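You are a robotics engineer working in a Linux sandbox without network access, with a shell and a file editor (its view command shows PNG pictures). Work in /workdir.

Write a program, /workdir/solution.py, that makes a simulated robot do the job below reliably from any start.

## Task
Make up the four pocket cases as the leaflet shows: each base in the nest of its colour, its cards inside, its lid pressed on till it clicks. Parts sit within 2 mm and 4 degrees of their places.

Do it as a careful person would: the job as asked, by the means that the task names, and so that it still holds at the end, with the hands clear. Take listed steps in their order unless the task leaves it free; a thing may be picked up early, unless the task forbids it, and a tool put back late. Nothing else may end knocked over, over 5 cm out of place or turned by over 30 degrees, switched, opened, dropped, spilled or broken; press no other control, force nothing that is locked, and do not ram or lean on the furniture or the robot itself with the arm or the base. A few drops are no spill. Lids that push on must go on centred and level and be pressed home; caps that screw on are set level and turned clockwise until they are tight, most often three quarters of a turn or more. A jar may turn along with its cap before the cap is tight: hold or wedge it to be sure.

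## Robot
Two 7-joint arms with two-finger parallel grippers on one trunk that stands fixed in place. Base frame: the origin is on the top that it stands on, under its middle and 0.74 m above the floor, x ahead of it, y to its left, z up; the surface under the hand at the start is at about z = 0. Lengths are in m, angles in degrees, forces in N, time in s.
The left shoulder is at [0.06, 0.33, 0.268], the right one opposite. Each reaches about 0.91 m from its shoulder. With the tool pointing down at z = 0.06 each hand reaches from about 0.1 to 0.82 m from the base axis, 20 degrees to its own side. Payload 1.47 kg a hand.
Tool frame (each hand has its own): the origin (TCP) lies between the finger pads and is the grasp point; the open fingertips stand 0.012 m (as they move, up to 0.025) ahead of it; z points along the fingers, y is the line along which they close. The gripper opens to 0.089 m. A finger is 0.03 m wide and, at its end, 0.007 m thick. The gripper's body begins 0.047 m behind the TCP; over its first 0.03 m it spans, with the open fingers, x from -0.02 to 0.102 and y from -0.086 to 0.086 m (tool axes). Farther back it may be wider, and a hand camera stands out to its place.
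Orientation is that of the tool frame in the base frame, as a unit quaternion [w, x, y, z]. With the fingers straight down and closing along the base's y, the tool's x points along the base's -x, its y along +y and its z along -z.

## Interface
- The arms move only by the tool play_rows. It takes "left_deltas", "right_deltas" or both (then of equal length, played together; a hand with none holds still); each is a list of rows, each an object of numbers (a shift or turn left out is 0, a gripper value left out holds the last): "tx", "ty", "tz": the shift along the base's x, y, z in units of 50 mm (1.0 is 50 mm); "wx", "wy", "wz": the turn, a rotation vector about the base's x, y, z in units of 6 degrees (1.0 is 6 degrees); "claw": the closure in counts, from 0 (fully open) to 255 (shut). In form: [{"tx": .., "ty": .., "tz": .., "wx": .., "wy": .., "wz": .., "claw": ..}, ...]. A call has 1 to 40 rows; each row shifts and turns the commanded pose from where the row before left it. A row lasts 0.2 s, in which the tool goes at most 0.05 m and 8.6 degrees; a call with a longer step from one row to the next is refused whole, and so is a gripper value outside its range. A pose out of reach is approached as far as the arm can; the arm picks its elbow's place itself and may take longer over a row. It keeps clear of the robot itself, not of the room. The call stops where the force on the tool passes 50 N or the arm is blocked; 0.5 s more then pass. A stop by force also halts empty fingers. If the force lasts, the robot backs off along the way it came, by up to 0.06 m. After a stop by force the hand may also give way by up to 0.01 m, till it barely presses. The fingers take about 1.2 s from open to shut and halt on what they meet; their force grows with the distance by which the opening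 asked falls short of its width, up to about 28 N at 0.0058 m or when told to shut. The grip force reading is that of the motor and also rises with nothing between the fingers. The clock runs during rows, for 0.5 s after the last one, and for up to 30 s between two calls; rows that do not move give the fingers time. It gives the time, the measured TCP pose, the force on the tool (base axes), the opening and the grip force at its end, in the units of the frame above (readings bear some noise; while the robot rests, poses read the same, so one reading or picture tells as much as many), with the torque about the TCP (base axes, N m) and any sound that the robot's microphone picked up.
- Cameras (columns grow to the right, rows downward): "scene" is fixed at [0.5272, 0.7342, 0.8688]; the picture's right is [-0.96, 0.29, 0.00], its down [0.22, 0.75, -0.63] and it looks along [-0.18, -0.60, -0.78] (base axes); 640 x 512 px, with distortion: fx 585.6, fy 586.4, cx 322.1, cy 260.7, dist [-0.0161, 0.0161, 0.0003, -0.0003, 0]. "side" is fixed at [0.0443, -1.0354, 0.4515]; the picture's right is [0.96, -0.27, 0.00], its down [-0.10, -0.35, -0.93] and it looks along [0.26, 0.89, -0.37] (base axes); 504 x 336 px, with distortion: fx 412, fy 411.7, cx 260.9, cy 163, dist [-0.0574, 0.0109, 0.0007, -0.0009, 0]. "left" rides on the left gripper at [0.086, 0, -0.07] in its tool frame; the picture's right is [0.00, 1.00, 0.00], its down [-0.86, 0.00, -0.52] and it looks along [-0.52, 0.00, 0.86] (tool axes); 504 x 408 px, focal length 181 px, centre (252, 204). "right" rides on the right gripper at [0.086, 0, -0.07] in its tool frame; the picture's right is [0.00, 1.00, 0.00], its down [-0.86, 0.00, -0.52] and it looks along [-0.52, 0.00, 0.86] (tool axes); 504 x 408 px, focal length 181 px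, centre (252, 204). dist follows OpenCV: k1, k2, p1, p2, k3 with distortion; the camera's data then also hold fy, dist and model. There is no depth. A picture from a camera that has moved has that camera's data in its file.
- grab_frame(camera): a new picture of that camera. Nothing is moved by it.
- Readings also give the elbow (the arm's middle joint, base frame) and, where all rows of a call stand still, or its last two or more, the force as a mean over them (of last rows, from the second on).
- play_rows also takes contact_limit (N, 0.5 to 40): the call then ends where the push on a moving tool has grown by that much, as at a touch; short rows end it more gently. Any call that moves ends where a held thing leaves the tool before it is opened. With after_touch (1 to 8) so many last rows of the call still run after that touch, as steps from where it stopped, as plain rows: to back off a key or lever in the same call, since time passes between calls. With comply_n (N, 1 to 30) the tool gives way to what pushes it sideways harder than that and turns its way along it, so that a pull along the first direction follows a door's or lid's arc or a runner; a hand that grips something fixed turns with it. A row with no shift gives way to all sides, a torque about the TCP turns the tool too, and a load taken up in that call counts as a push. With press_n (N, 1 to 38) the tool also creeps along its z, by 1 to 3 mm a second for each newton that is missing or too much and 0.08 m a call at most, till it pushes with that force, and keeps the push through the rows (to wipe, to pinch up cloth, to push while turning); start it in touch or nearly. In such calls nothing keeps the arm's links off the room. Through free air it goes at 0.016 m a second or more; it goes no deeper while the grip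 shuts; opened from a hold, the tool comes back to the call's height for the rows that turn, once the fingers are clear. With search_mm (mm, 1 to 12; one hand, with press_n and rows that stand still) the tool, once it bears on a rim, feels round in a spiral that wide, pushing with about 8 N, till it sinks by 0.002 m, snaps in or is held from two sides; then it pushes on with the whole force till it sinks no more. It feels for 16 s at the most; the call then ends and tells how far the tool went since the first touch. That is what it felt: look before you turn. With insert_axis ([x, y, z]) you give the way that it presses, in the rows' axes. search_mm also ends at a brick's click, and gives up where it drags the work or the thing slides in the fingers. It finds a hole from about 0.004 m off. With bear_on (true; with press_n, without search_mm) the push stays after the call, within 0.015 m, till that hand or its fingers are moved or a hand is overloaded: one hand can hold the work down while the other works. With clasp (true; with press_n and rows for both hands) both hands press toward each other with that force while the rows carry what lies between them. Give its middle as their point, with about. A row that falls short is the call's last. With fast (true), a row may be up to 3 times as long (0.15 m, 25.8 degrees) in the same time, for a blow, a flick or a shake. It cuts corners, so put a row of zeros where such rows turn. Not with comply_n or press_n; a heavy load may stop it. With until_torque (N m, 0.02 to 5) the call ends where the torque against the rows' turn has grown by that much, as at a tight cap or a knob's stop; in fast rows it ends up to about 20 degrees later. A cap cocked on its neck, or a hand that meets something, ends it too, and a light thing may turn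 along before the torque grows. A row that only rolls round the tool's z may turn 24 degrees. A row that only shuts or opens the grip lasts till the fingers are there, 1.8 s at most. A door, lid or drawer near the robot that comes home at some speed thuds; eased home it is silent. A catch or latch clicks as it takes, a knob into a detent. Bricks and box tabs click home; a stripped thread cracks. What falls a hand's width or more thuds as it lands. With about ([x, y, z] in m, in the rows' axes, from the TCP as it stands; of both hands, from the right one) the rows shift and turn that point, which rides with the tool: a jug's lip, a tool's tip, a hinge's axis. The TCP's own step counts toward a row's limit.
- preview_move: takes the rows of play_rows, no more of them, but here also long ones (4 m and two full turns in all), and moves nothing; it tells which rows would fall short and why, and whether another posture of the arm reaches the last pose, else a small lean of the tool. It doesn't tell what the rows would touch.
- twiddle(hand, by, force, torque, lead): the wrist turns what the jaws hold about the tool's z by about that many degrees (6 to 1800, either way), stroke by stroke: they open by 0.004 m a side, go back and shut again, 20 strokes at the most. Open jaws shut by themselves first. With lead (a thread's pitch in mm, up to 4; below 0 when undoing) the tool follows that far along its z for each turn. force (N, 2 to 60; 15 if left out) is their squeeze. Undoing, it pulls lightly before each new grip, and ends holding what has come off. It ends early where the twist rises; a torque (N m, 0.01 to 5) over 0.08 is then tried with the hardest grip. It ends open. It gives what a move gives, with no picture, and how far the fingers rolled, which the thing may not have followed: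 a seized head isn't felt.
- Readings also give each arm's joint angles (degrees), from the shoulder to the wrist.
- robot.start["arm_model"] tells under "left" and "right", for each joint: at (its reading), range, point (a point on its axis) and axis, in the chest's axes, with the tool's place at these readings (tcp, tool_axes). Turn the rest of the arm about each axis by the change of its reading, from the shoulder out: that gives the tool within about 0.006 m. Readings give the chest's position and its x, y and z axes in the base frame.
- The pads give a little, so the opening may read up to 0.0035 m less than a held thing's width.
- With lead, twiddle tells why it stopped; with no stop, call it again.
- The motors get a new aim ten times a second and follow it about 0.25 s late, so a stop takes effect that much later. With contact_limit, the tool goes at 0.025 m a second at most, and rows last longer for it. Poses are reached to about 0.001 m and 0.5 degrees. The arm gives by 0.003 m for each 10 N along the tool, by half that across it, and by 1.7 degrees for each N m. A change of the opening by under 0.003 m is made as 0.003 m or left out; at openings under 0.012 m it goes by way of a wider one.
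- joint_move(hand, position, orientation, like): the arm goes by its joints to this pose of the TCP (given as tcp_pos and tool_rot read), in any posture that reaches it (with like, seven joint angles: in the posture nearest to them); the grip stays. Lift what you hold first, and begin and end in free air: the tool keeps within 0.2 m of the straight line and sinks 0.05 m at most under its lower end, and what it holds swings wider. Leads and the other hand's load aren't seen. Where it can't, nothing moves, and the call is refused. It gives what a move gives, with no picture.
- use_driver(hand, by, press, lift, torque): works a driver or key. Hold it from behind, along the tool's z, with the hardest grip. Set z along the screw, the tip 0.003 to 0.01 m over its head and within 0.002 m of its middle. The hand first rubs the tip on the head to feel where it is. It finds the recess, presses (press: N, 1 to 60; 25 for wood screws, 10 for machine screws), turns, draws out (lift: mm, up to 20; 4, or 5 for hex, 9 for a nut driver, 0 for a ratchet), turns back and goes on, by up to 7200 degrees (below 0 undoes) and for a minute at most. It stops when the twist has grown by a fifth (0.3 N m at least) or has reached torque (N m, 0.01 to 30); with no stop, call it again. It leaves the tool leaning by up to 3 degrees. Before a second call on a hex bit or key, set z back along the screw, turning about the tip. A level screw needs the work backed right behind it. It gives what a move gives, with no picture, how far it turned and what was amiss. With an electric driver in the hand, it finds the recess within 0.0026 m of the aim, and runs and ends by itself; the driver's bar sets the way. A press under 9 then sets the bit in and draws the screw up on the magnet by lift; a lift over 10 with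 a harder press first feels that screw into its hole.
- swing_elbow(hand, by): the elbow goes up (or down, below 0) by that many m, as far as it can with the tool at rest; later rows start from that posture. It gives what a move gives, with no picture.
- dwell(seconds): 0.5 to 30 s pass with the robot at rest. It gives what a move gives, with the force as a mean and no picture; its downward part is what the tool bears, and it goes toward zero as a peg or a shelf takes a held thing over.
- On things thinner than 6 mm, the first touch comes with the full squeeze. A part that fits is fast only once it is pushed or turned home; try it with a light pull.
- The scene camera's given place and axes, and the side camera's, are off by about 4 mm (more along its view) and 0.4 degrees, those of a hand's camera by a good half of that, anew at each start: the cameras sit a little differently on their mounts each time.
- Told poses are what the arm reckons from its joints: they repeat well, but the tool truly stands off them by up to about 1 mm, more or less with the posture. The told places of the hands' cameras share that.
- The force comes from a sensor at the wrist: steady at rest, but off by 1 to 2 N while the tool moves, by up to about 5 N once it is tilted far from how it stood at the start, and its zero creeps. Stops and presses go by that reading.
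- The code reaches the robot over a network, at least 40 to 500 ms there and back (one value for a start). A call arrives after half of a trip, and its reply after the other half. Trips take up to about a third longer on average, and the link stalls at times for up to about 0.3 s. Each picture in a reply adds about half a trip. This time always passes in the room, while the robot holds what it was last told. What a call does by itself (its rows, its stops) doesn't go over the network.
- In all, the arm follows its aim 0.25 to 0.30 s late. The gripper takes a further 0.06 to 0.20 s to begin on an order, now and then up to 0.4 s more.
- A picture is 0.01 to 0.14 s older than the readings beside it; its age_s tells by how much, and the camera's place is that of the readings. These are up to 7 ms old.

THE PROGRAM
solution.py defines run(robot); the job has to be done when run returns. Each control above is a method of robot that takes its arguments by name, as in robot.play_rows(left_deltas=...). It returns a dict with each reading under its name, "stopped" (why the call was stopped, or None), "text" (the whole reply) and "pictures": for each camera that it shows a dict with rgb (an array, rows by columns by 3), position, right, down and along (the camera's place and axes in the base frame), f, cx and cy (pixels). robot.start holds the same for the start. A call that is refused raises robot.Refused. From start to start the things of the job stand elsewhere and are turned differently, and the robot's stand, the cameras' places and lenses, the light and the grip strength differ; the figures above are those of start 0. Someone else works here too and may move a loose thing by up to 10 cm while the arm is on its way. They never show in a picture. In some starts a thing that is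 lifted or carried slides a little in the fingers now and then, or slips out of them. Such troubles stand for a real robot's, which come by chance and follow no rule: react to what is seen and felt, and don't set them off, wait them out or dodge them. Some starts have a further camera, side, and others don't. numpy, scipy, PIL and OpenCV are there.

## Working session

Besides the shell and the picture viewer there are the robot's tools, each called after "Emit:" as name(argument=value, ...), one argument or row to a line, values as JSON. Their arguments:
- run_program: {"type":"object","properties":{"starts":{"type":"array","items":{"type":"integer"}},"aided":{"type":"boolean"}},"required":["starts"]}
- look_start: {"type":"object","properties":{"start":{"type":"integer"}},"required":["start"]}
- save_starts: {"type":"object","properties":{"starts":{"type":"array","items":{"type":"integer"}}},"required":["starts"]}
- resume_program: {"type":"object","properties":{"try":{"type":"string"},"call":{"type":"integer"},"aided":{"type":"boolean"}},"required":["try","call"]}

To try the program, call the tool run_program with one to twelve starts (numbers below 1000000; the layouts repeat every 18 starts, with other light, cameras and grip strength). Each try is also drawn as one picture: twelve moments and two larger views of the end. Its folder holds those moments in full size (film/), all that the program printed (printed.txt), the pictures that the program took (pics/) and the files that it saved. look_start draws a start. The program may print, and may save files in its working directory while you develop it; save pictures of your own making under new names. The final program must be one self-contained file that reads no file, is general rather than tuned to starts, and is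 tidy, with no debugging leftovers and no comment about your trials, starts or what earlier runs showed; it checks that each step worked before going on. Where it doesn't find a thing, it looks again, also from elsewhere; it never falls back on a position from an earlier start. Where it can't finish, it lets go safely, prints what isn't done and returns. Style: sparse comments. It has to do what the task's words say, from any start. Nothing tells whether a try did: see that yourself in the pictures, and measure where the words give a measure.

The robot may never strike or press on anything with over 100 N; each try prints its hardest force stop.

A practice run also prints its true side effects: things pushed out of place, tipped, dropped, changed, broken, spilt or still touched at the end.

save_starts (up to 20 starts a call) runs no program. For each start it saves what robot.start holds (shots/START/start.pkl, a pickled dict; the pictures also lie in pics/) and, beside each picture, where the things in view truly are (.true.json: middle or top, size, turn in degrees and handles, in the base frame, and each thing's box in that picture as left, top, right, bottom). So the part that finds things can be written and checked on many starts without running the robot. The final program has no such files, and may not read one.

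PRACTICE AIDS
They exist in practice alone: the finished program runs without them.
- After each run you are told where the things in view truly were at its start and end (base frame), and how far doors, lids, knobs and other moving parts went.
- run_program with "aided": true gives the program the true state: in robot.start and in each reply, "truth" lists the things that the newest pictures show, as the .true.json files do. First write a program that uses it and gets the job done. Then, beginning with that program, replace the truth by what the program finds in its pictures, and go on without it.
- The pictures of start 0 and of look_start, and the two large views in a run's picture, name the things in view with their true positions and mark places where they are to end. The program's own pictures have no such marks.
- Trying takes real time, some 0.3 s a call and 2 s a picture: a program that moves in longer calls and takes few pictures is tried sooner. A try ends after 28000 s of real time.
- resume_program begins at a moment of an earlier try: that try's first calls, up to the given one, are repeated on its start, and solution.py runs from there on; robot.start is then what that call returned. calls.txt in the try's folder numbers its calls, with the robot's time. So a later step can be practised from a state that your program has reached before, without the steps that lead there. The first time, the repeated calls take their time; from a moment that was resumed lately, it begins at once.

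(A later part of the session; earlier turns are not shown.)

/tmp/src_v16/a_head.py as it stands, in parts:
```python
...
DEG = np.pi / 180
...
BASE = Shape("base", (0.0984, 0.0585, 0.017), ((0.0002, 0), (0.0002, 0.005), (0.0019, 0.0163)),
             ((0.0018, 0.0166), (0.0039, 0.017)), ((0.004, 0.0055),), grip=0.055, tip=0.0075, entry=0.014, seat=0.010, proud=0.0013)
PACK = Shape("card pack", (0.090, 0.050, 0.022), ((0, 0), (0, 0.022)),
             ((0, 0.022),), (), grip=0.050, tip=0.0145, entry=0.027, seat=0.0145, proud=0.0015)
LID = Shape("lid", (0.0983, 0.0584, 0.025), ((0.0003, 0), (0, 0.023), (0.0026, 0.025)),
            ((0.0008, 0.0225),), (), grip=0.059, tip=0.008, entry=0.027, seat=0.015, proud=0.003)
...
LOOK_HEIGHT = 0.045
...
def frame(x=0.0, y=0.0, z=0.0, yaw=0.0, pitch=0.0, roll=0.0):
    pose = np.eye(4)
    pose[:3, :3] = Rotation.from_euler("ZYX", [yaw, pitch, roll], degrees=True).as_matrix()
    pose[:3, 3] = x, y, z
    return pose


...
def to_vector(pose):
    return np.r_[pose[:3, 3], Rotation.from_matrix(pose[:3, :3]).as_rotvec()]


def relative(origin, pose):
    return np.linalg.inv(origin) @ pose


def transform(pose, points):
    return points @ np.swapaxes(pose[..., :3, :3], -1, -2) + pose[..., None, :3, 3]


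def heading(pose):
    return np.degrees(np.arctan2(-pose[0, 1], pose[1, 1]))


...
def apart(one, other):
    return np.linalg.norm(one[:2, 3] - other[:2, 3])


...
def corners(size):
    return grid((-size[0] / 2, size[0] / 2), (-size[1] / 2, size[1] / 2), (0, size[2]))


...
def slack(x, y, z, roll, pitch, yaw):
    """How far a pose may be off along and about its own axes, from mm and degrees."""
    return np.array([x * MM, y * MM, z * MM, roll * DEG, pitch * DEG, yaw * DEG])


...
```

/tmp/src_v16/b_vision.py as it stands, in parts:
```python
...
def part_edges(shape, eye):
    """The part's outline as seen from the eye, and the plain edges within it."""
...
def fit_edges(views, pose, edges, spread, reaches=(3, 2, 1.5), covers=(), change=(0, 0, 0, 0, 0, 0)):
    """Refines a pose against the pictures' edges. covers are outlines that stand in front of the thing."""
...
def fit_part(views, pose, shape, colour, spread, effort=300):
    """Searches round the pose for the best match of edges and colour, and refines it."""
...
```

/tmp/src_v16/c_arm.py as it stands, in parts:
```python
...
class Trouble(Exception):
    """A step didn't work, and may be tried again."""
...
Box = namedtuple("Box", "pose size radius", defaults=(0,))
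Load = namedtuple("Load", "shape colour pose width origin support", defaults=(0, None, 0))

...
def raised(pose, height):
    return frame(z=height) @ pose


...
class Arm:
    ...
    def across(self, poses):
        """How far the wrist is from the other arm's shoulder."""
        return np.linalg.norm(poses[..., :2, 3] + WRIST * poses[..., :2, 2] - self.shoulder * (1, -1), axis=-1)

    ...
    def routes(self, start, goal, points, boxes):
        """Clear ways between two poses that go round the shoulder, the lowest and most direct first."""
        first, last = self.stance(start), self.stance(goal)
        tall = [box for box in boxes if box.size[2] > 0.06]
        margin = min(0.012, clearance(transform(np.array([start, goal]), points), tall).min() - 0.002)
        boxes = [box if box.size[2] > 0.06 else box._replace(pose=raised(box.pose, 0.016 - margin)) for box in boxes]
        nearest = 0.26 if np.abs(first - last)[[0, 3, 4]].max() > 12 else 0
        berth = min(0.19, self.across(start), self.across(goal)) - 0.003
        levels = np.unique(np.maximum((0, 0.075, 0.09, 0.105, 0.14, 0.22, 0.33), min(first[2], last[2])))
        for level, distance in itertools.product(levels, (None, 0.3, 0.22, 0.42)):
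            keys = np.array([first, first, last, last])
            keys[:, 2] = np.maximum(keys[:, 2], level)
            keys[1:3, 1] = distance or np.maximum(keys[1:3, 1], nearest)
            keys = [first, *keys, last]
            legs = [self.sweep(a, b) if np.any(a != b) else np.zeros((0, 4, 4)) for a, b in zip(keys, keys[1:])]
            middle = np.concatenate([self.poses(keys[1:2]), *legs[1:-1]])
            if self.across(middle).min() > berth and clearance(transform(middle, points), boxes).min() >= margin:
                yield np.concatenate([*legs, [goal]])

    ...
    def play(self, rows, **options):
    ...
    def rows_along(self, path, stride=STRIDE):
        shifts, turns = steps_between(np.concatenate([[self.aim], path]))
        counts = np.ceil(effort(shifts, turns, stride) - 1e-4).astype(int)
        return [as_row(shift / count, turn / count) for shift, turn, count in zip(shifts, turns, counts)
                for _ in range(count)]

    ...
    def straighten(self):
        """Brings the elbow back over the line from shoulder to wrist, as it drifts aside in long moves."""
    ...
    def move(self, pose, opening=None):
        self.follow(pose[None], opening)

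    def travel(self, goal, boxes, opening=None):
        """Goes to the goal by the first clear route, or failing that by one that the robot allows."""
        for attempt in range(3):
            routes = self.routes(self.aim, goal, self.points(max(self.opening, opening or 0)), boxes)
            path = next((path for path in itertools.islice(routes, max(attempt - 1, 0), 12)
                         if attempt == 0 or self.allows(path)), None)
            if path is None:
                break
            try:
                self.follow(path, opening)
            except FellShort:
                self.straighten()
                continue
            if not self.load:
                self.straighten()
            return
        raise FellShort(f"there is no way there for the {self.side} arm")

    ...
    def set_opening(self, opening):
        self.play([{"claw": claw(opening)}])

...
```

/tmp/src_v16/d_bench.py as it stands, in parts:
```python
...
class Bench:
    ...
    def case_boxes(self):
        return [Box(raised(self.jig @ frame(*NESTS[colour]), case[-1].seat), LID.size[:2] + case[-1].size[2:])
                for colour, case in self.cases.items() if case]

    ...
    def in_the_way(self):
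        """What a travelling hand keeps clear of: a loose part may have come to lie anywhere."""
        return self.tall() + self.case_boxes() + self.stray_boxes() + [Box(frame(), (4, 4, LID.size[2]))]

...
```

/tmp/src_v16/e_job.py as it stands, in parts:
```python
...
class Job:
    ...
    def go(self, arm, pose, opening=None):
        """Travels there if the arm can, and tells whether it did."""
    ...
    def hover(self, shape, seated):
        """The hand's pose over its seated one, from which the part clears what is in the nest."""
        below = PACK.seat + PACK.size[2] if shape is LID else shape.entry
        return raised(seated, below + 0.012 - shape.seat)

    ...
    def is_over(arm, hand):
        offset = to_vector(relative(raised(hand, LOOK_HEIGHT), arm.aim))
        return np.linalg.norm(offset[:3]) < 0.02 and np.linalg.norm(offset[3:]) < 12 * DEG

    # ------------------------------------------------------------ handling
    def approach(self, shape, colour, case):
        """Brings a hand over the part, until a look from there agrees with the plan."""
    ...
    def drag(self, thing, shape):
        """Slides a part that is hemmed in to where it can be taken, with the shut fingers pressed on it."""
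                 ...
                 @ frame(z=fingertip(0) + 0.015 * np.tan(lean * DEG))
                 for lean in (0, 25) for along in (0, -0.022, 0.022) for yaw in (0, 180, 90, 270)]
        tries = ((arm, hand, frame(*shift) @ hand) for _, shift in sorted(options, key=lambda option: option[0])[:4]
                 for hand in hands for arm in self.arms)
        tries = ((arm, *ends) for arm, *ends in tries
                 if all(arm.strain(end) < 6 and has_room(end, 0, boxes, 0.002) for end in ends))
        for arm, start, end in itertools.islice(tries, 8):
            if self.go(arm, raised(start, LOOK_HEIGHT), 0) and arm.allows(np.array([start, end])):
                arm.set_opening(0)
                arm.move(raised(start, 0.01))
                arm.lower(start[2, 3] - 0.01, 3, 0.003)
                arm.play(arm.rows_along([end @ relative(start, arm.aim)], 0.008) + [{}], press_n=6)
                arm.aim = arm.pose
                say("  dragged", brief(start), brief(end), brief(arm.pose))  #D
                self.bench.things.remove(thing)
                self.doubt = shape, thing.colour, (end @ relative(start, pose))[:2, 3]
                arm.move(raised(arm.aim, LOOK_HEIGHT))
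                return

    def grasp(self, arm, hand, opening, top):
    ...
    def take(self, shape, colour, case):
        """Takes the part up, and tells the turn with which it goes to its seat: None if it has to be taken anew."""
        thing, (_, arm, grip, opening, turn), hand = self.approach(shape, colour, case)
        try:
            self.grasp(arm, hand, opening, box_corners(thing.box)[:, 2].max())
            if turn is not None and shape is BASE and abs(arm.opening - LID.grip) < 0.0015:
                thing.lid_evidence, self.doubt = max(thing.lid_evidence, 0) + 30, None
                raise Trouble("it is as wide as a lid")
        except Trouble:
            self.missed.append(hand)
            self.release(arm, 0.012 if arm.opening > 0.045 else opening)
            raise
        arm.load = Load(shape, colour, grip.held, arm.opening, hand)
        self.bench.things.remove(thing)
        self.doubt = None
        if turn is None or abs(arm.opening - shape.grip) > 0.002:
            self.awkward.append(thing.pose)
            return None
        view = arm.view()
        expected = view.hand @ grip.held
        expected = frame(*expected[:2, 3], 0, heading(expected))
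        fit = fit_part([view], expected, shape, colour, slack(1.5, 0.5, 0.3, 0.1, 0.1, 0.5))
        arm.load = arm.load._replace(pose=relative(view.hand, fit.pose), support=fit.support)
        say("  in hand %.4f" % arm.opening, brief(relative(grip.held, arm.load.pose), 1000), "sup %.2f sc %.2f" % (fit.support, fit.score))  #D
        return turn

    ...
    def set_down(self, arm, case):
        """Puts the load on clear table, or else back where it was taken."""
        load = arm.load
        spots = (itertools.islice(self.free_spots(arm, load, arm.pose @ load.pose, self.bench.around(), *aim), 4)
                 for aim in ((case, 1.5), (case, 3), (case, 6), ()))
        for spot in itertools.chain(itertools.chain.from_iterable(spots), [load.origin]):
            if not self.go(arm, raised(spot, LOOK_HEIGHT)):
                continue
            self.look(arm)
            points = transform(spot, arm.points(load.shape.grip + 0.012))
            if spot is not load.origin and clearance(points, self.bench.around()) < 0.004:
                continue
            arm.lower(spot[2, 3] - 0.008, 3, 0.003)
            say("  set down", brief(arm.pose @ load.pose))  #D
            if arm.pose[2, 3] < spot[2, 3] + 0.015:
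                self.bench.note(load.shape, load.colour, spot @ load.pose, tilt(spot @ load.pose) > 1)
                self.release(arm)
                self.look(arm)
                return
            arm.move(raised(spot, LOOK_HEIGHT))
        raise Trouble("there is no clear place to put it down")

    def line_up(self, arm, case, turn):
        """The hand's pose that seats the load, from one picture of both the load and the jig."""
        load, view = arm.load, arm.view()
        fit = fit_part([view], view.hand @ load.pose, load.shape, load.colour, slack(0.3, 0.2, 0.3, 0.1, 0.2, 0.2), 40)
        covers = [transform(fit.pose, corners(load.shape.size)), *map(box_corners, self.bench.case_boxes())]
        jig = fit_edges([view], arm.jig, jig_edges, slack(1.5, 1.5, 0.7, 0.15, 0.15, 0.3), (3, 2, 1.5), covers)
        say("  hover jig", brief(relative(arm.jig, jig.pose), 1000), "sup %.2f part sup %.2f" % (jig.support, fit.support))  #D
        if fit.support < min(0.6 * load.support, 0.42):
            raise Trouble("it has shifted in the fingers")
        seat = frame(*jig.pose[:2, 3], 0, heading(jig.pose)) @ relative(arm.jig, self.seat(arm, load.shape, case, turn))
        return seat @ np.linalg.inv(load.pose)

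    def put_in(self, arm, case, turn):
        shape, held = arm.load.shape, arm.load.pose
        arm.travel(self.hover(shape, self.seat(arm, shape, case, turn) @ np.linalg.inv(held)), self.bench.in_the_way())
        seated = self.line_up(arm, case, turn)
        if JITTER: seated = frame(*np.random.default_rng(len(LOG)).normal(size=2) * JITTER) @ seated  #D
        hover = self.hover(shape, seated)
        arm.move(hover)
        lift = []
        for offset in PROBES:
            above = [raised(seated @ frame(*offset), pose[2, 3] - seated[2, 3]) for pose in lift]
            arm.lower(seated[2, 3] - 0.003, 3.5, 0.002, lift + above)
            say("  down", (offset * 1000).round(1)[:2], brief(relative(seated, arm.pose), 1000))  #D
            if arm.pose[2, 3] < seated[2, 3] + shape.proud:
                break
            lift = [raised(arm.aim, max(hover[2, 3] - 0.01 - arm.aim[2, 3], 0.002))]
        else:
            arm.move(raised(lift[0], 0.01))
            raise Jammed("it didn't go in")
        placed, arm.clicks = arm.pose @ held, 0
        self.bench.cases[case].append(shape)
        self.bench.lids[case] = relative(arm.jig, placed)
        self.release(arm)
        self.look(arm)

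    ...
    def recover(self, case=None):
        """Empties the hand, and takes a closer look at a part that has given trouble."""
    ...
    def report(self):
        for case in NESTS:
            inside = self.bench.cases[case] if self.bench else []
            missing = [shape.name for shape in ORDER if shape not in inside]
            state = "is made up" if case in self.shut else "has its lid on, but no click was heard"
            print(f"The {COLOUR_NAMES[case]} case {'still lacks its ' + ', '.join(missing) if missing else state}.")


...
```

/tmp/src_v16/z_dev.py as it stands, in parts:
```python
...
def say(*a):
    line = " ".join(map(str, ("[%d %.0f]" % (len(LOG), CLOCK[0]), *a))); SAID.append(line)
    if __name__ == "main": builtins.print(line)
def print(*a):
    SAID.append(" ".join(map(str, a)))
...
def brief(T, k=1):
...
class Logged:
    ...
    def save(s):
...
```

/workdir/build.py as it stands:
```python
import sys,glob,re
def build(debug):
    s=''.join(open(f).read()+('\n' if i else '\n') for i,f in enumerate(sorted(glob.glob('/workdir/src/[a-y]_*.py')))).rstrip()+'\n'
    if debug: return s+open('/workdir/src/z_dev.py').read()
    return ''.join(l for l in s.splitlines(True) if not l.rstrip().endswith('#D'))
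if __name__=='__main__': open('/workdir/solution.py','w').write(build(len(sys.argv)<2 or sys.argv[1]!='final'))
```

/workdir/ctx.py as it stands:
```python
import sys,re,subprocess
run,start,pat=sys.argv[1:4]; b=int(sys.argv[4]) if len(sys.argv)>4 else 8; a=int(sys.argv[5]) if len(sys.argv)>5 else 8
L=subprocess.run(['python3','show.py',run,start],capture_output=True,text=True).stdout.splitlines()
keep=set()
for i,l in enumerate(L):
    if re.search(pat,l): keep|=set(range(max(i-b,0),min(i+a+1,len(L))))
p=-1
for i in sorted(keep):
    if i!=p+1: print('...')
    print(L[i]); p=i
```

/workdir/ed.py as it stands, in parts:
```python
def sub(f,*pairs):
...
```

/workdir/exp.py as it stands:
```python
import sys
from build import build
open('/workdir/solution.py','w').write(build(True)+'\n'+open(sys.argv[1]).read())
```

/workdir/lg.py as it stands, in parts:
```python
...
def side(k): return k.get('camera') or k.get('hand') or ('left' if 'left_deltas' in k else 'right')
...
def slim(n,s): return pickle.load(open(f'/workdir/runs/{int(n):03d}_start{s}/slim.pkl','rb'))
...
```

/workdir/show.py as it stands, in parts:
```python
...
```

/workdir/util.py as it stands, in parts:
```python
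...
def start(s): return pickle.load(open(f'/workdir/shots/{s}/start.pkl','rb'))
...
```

```bash
cd /workdir; python3 - <<'E'
from lg import *
s,L=slim(16,47)
for i in list(range(52,58))+list(range(76,82))+list(range(100,106))+list(range(125,134)):
    n,k,o=L[i]
    if n!='play_rows': print(i,n); continue
    h=side(k); print(i,len(k[h+'_deltas']),k[h+'_deltas'][0].get('claw'),o[h+'_tcp_pos'],o[h+'_opening'],o[h+'_grasp_force'],o[h+'_ft_force'],o[h+'_moment'],str(o['stopped'])[:60])
E
python3 ctx.py 16 67 "blue base: it slipped" 8 10
```

```text
52 grab_frame
53 2 None [0.1148, -0.0363, 0.0444] 0.0888 0.2 [0.0, 0.2, -0.7] [0.0, 0.0, 0.01] None
54 4 None [0.1154, -0.0367, 0.0324] 0.0888 0.1 [0.0, 0.2, -0.5] [-0.02, 0.01, 0.01] None
55 1 255 [0.1162, -0.0349, 0.0352] 0.0596 27.1 [0.0, -1.1, 7.3] [0.16, -0.21, -0.06] None
56 preview_move
57 19 None [0.1284, 0.0044, 0.0745] 0.0087 1.7 [-0.2, 0.9, -0.3] [-0.11, -0.02, 0.0] stopped in row 3 (right hand): the held thing left the tool;
76 grab_frame
77 2 None [0.1192, -0.0383, 0.048] 0.0809 0.1 [0.0, 0.3, -0.6] [-0.02, 0.0, 0.0] None
78 5 None [0.1195, -0.0386, 0.0324] 0.0809 0.1 [0.1, 0.2, -0.6] [0.0, 0.01, 0.0] None
79 1 255 [0.1206, -0.0376, 0.036] 0.056 26.0 [-0.2, -1.3, 8.4] [0.05, -0.22, -0.05] None
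80 preview_move
81 19 None [0.1338, 0.0007, 0.0746] 0.0199 1.5 [-0.3, 0.1, -1.0] [0.02, -0.03, -0.01] stopped in row 3 (right hand): the held thing left the tool;
100 grab_frame
101 2 None [0.1256, -0.0363, 0.0472] 0.0809 0.0 [0.1, 0.2, -0.4] [-0.01, 0.0, 0.01] None
102 5 None [0.1259, -0.0368, 0.0319] 0.0809 0.1 [0.0, 0.1, -0.7] [0.01, 0.0, 0.0] None
103 1 255 [0.1267, -0.0356, 0.0354] 0.0557 25.7 [-0.2, -1.4, 8.3] [0.16, -0.2, -0.03] None
104 preview_move
105 19 None [0.1265, -0.0365, 0.1158] 0.0056 1.7 [0.1, 0.0, -0.5] [0.02, 0.02, 0.0] stopped in row 3 (right hand): the held thing left the tool;
125 grab_frame
126 preview_move
127 2 None [0.1229, -0.0234, 0.0509] 0.0748 0.0 [0.0, 0.5, -1.0] [0.01, 0.02, 0.02] None
128 6 None [0.1232, -0.023, 0.0336] 0.0748 0.1 [0.1, 0.3, -0.8] [0.03, 0.03, 0.02] None
129 1 255 [0.1232, -0.0231, 0.0337] 0.0549 26.8 [0.0, 0.2, -0.5] [0.03, 0.02, 0.02] None
130 preview_move
131 12 None [0.1226, 0.0896, 0.0784] 0.0549 27.1 [-0.1, -0.6, -1.5] [0.07, 0.06, -0.05] None
132 grab_frame
133 19 None [0.1228, 0.0899, 0.038] 0.0549 26.9 [0.1, -0.7, -1.4] [0.08, 0.08, -0.05] stopped in row 16 (right hand): the force on the tool change
...
39 plan left (0.1087 -0.2332 -0 | -145.2 ) grip (-21.9 0.0 33.8 | 180.0 3) 0.075 turn None ev -1.5 w 2.2 [-70.71   0.51 105.49]
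46 == base blue
50   set down (0.1500 -0.1204 0.0226 | -150.0 -0.1 -0.0)
55   set down (0.2103 -0.1504 0.0226 | -150.0 0.3 -0.0)
60   set down (0.2097 -0.0903 0.0219 | -150.1 -0.1 0.0)
65   set down (0.2099 -0.0902 0.0213 | -150.1 -0.1 0.0)
70   set down (0.2100 -0.1508 0.0209 | -149.9 0.2 -0.1)
73     left stopped in row 3 (left hand): the held thing left the tool; the commanded pose is now the measured one None [ 0.1693 -0.1084  0.0787] [-1.0, 0.1, -0.3]
blue base: it slipped out of the fingers
73 == base blue
90   stray (0.1550 -0.1193 -0.0015 | -152.2 -0.6 -0.5) score 0.95 sup 0.66
93 plan right (0.1553 -0.1194 -0.0001 | 27.9 ) grip (0.0 0.0 29.3 | 180.0 ) 0.075 turn 0 ev -7.9 w 2.8 [ 65.65   0.23 142.21]
100   in hand 0.0547 (-0.3 -0.2 -0.2 | -0.2 0.1 -0.2) sup 0.91 sc 0.73
102   hover jig (-0.3 0.0 -0.1 | 0.0 -0.0 0.1) sup 0.93 part sup 0.81
104   down [0. 0.] (0.2 0.1 -0.3 | -0.2 0.2 0.0)
107 == base red
108 plan right (0.4707 -0.3900 0.0001 | 30.8 ) grip (0.0 0.0 29.3 | 180.0 ) 0.075 turn 0 ev -2.0 w 1.6 [ -8.32   0.42 219.1 ]
114   in hand 0.0547 (0.4 -0.1 -0.3 | -0.1 -0.1 0.1) sup 0.95 sc 0.72
115     right stopped in row 8 (right hand): the held thing left the tool; the commanded pose is now the measured one None [ 0.4562 -0.1802  0.075 ] [0.2, 0.5, -0.1]
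```

```bash
cd /workdir; python3 - <<'E'
from ed import sub
sub('src/c_arm.py',
'Load = namedtuple("Load", "shape colour pose width origin support", defaults=(0, None, 0))',
'Load = namedtuple("Load", "shape colour pose width origin view support", defaults=(0, None, None, 0))',
'''        """Clear ways between two poses that go round the shoulder, the lowest and most direct first."""
''','''        """Clear ways between two poses that go round the shoulder, the lowest and most direct first.
        Beside the other arm's shoulder the hand stays low, and comes and goes along its own arm."""
''',
'''        berth = min(0.19, self.across(start), self.across(goal)) - 0.003
        levels = np.unique(np.maximum((0, 0.075, 0.09, 0.105, 0.14, 0.22, 0.33), min(first[2], last[2])))
        for level, distance in itertools.product(levels, (None, 0.3, 0.22, 0.42)):
            keys = np.array([first, first, last, last])
            keys[:, 2] = np.maximum(keys[:, 2], level)
            keys[1:3, 1] = distance or np.maximum(keys[1:3, 1], nearest)
''','''        across = self.across(np.array([start, goal]))
        berth, cramped = min(0.19, *across) - 0.003, across < 0.21
        levels = np.unique(np.maximum((0, 0.08, 0.092, 0.105, 0.14, 0.22, 0.33), min(first[2], last[2])))
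        for level, distance in itertools.product(levels, (None, 0.3, 0.22, 0.42)):
            keys = np.array([first, first, last, last])
            keys[1:3, 1] = distance or np.clip(keys[1:3, 1], nearest, np.where(cramped, 0.46, 1))
            keys[1:3, 2] = np.maximum(keys[1:3, 2], level)
            keys[::3, 2] = np.maximum(keys[::3, 2], np.where(cramped, min(level, 0.08), level))
''',
'''    def travel(self, goal, boxes, opening=None):''',
'''    def rise(self, height):
        """Goes straight up by that much, or as far as it can."""
        goal = raised(self.aim, height)
        self.play(self.rows_along([goal]) + [{}])
        self.aim = goal if abs(self.pose[2, 3] - goal[2, 3]) < 0.004 else self.pose

    def travel(self, goal, boxes, opening=None):''')
sub('src/e_job.py',
'''        offset = to_vector(relative(raised(hand, LOOK_HEIGHT), arm.aim))
        return np.linalg.norm(offset[:3]) < 0.02 and np.linalg.norm(offset[3:]) < 12 * DEG
''','''        return apart(hand, arm.aim) < 0.02 and np.linalg.norm(to_vector(relative(hand, arm.aim))[3:]) < 12 * DEG
''',
'''                arm.move(raised(arm.aim, LOOK_HEIGHT))
                return
''','''                arm.rise(LOOK_HEIGHT)
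                return
''',
'''        arm.set_opening(0)
        if arm.opening < 0.045:
''','''        arm.set_opening(0)
        for _ in range(2):
            if arm.pose[2, 3] > hand[2, 3] + 0.002:  # the fingers rode up its sides as it turned
                say("  rode up", arm.opening, brief(relative(hand, arm.pose), 1000))  #D
                arm.set_opening(arm.opening + 0.008)
                arm.set_opening(0)
        if arm.opening < 0.045:
''',
'''arm.load._replace(pose=relative(view.hand, fit.pose), support=fit.support)''',
'''arm.load._replace(pose=relative(view.hand, fit.pose), view=view, support=fit.support)''',
'''        arm.move(raised(arm.aim, LOOK_HEIGHT))
        arm.straighten()
''','''        arm.rise(LOOK_HEIGHT)
        arm.straighten()
''',
'''        load = arm.load
        spots = (''','''        load, droop = arm.load, 0.015
        spots = (''',
'''            if not self.go(arm, raised(spot, LOOK_HEIGHT)):
                continue
''','''            if not (spot is load.origin and self.is_over(arm, spot) or self.go(arm, raised(spot, LOOK_HEIGHT))):
                continue
''',
'''            if arm.pose[2, 3] < spot[2, 3] + 0.015:
''','''            if arm.pose[2, 3] < spot[2, 3] + droop:
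''',
'''            arm.move(raised(spot, LOOK_HEIGHT))
        raise Trouble("there is no clear place to put it down")
''','''            droop = arm.pose[2, 3] - spot[2, 3] + 0.003  # as early a touch elsewhere means that it hangs askew
            arm.move(raised(spot, LOOK_HEIGHT))
        raise Trouble("there is no clear place to put it down")
''',
'''        """The hand's pose that seats the load, from one picture of both the load and the jig."""
        load, view = arm.load, arm.view()
        fit = fit_part([view], view.hand @ load.pose, load.shape, load.colour, slack(0.3, 0.2, 0.3, 0.1, 0.2, 0.2), 40)
        covers = [transform(fit.pose, corners(load.shape.size)), *map(box_corners, self.bench.case_boxes())]
        jig = fit_edges([view], arm.jig, jig_edges, slack(1.5, 1.5, 0.7, 0.15, 0.15, 0.3), (3, 2, 1.5), covers)
        say("  hover jig", brief(relative(arm.jig, jig.pose), 1000), "sup %.2f part sup %.2f" % (jig.support, fit.support))  #D
        if fit.support < min(0.6 * load.support, 0.42):
            raise Trouble("it has shifted in the fingers")
        seat = frame(*jig.pose[:2, 3], 0, heading(jig.pose)) @ relative(arm.jig, self.seat(arm, load.shape, case, turn))
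        return seat @ np.linalg.inv(load.pose)
''','''        """The hand's pose that seats the load, from one picture of both the load and the jig.
        The load has to show there just as it did when it was taken."""
        load, shape, view = arm.load, arm.load.shape, arm.view()
        load.view.camera = view.camera
        pose = fit_part([load.view, view], view.hand @ load.pose, shape, load.colour,
                        slack(2, 0.3, 0.3, 0.1, 0.2, 0.3), 200).pose
        supports = [fit_edges([seen], pose, lambda eye: part_edges(shape, eye), slack(0.2, 0.2, 0.2, 0.1, 0.1, 0.1),
                              (1.25, 1)).support for seen in (load.view, view)]
        covers = [transform(pose, corners(shape.size)), *map(box_corners, self.bench.case_boxes())]
        jig = fit_edges([view], arm.jig, jig_edges, slack(1.5, 1.5, 0.7, 0.15, 0.15, 0.3), (3, 2, 1.5), covers).pose
        say("  hover jig", brief(relative(arm.jig, jig), 1000), "part", brief(relative(view.hand @ load.pose, pose), 1000), np.round(supports, 2))  #D
        if min(supports) < min(0.6 * max(load.support, *supports), 0.5):
            raise Trouble("it has shifted in the fingers")
        arm.load = load._replace(pose=relative(view.hand, pose))
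        seat = frame(*jig[:2, 3], 0, heading(jig)) @ relative(arm.jig, self.seat(arm, shape, case, turn))
        return seat @ np.linalg.inv(arm.load.pose)
''',
'''        shape, held = arm.load.shape, arm.load.pose
        arm.travel(self.hover(shape, self.seat(arm, shape, case, turn) @ np.linalg.inv(held)), self.bench.in_the_way())
''','''        shape = arm.load.shape
        seated = self.seat(arm, shape, case, turn) @ np.linalg.inv(arm.load.pose)
        arm.travel(self.hover(shape, seated), self.bench.in_the_way())
''',
'''        placed, arm.clicks = arm.pose @ held, 0
        self.bench.cases[case].append(shape)
        self.bench.lids[case] = relative(arm.jig, placed)
''','''        self.bench.cases[case].append(shape)
        self.bench.lids[case] = relative(arm.jig, arm.pose @ arm.load.pose)
        arm.clicks = 0
''')
E
python3 build.py; (OMP_NUM_THREADS=1 timeout 560 python3 mock.py 0 2 8 14 > /tmp/ma.txt 2>&1 &  OMP_NUM_THREADS=1 timeout 560 python3 mock.py 1 3 7 11 13 17 > /tmp/mb.txt 2>&1; wait); cat /tmp/ma.txt /tmp/mb.txt
```

```text
layout 0 bad [] hits 0 calls 257 est 406s robot 305s cpu 35s looks 4 relocs 2
layout 2 bad [] hits 0 calls 236 est 377s robot 300s cpu 35s looks 2 relocs 1
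layout 8 bad [] hits 0 calls 275 est 433s robot 331s cpu 36s looks 2 relocs 3
layout 14 bad [] hits 0 calls 265 est 414s robot 303s cpu 34s looks 1 relocs 3
layout 1 bad [] hits 0 calls 251 est 399s robot 304s cpu 39s looks 1 relocs 2
layout 3 bad [] hits 0 calls 254 est 401s robot 303s cpu 38s looks 1 relocs 2
layout 7 bad [] hits 0 calls 252 est 402s robot 316s cpu 38s looks 1 relocs 2
layout 11 bad [] hits 0 calls 284 est 448s robot 342s cpu 38s looks 0 relocs 4
layout 13 bad [] hits 0 calls 240 est 375s robot 270s cpu 33s looks 3 relocs 1
layout 17 bad [] hits 0 calls 269 est 427s robot 335s cpu 33s looks 2 relocs 3
```

```bash
cd /workdir; cat > x3.py <<'E'
class Dropper:
    def __init__(s, r, limit, chance):
        s.r = r; s.start = r.start; s.Refused = r.Refused; s.last = r.start; s.left = limit; s.chance = chance
        s.rng = np.random.default_rng(int(abs(r.start["left_tcp_pos"][0]) * 1e4 + np.asarray(r.start["pictures"]["left"]["rgb"]).sum()) % 99991)
    def __getattr__(s, n): return getattr(s.r, n)
    def play_rows(s, **k):
        h = "left" if "left_deltas" in k else "right"; rows = k[h + "_deltas"]
        if (s.left and len(k) == 1 and len(rows) > 6 and 0.045 < s.last[h + "_opening"] < 0.062 and s.last[h + "_grasp_force"] > 12
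                and s.rng.random() < s.chance):
            s.left -= 1
            cut = len(rows) - 1 - int(s.rng.integers(0, 5))
            s.r.play_rows(**{h + "_deltas": rows[:cut - 1] + [dict(rows[cut - 1], claw=0), rows[cut]]})
            s.r.play_rows(**{h + "_deltas": [{"tz": 0.6}]})
            k = {h + "_deltas": [{"claw": 255}]}
            say("  FORCED DROP")
        s.last = s.r.play_rows(**k)
        return s.last

class Tester(Job):
    dragged = False
    def add(self, case):
        if not self.dragged:
            self.dragged = True
            for shape, colour in ((BASE, BLUE), (PACK, WHITE), (LID, BLACK)):
                try:
                    thing, way, hand = self.approach(shape, colour, case)
                    say("DRAG", shape.name, brief(thing.pose))
                    self.drag(thing, shape)
                    say("EXPECT", self.doubt[2]); self.recover()
                except Trouble as t: print("drag test", t)
        return super().add(case)

def run(robot):
    robot = Logged(Dropper(robot, 5, 0.4))
    job = Tester(robot)
    for step in (job.perform, job.finish):
        try: step()
        except Trouble as trouble: print(f"Stopped: {trouble}")
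        except Exception: robot.save(); raise
    robot.save()
    job.report()
E
python3 exp.py x3.py; rm -rf /tmp/src_v17; cp -r src /tmp/src_v17
```

```text
(no output)
```

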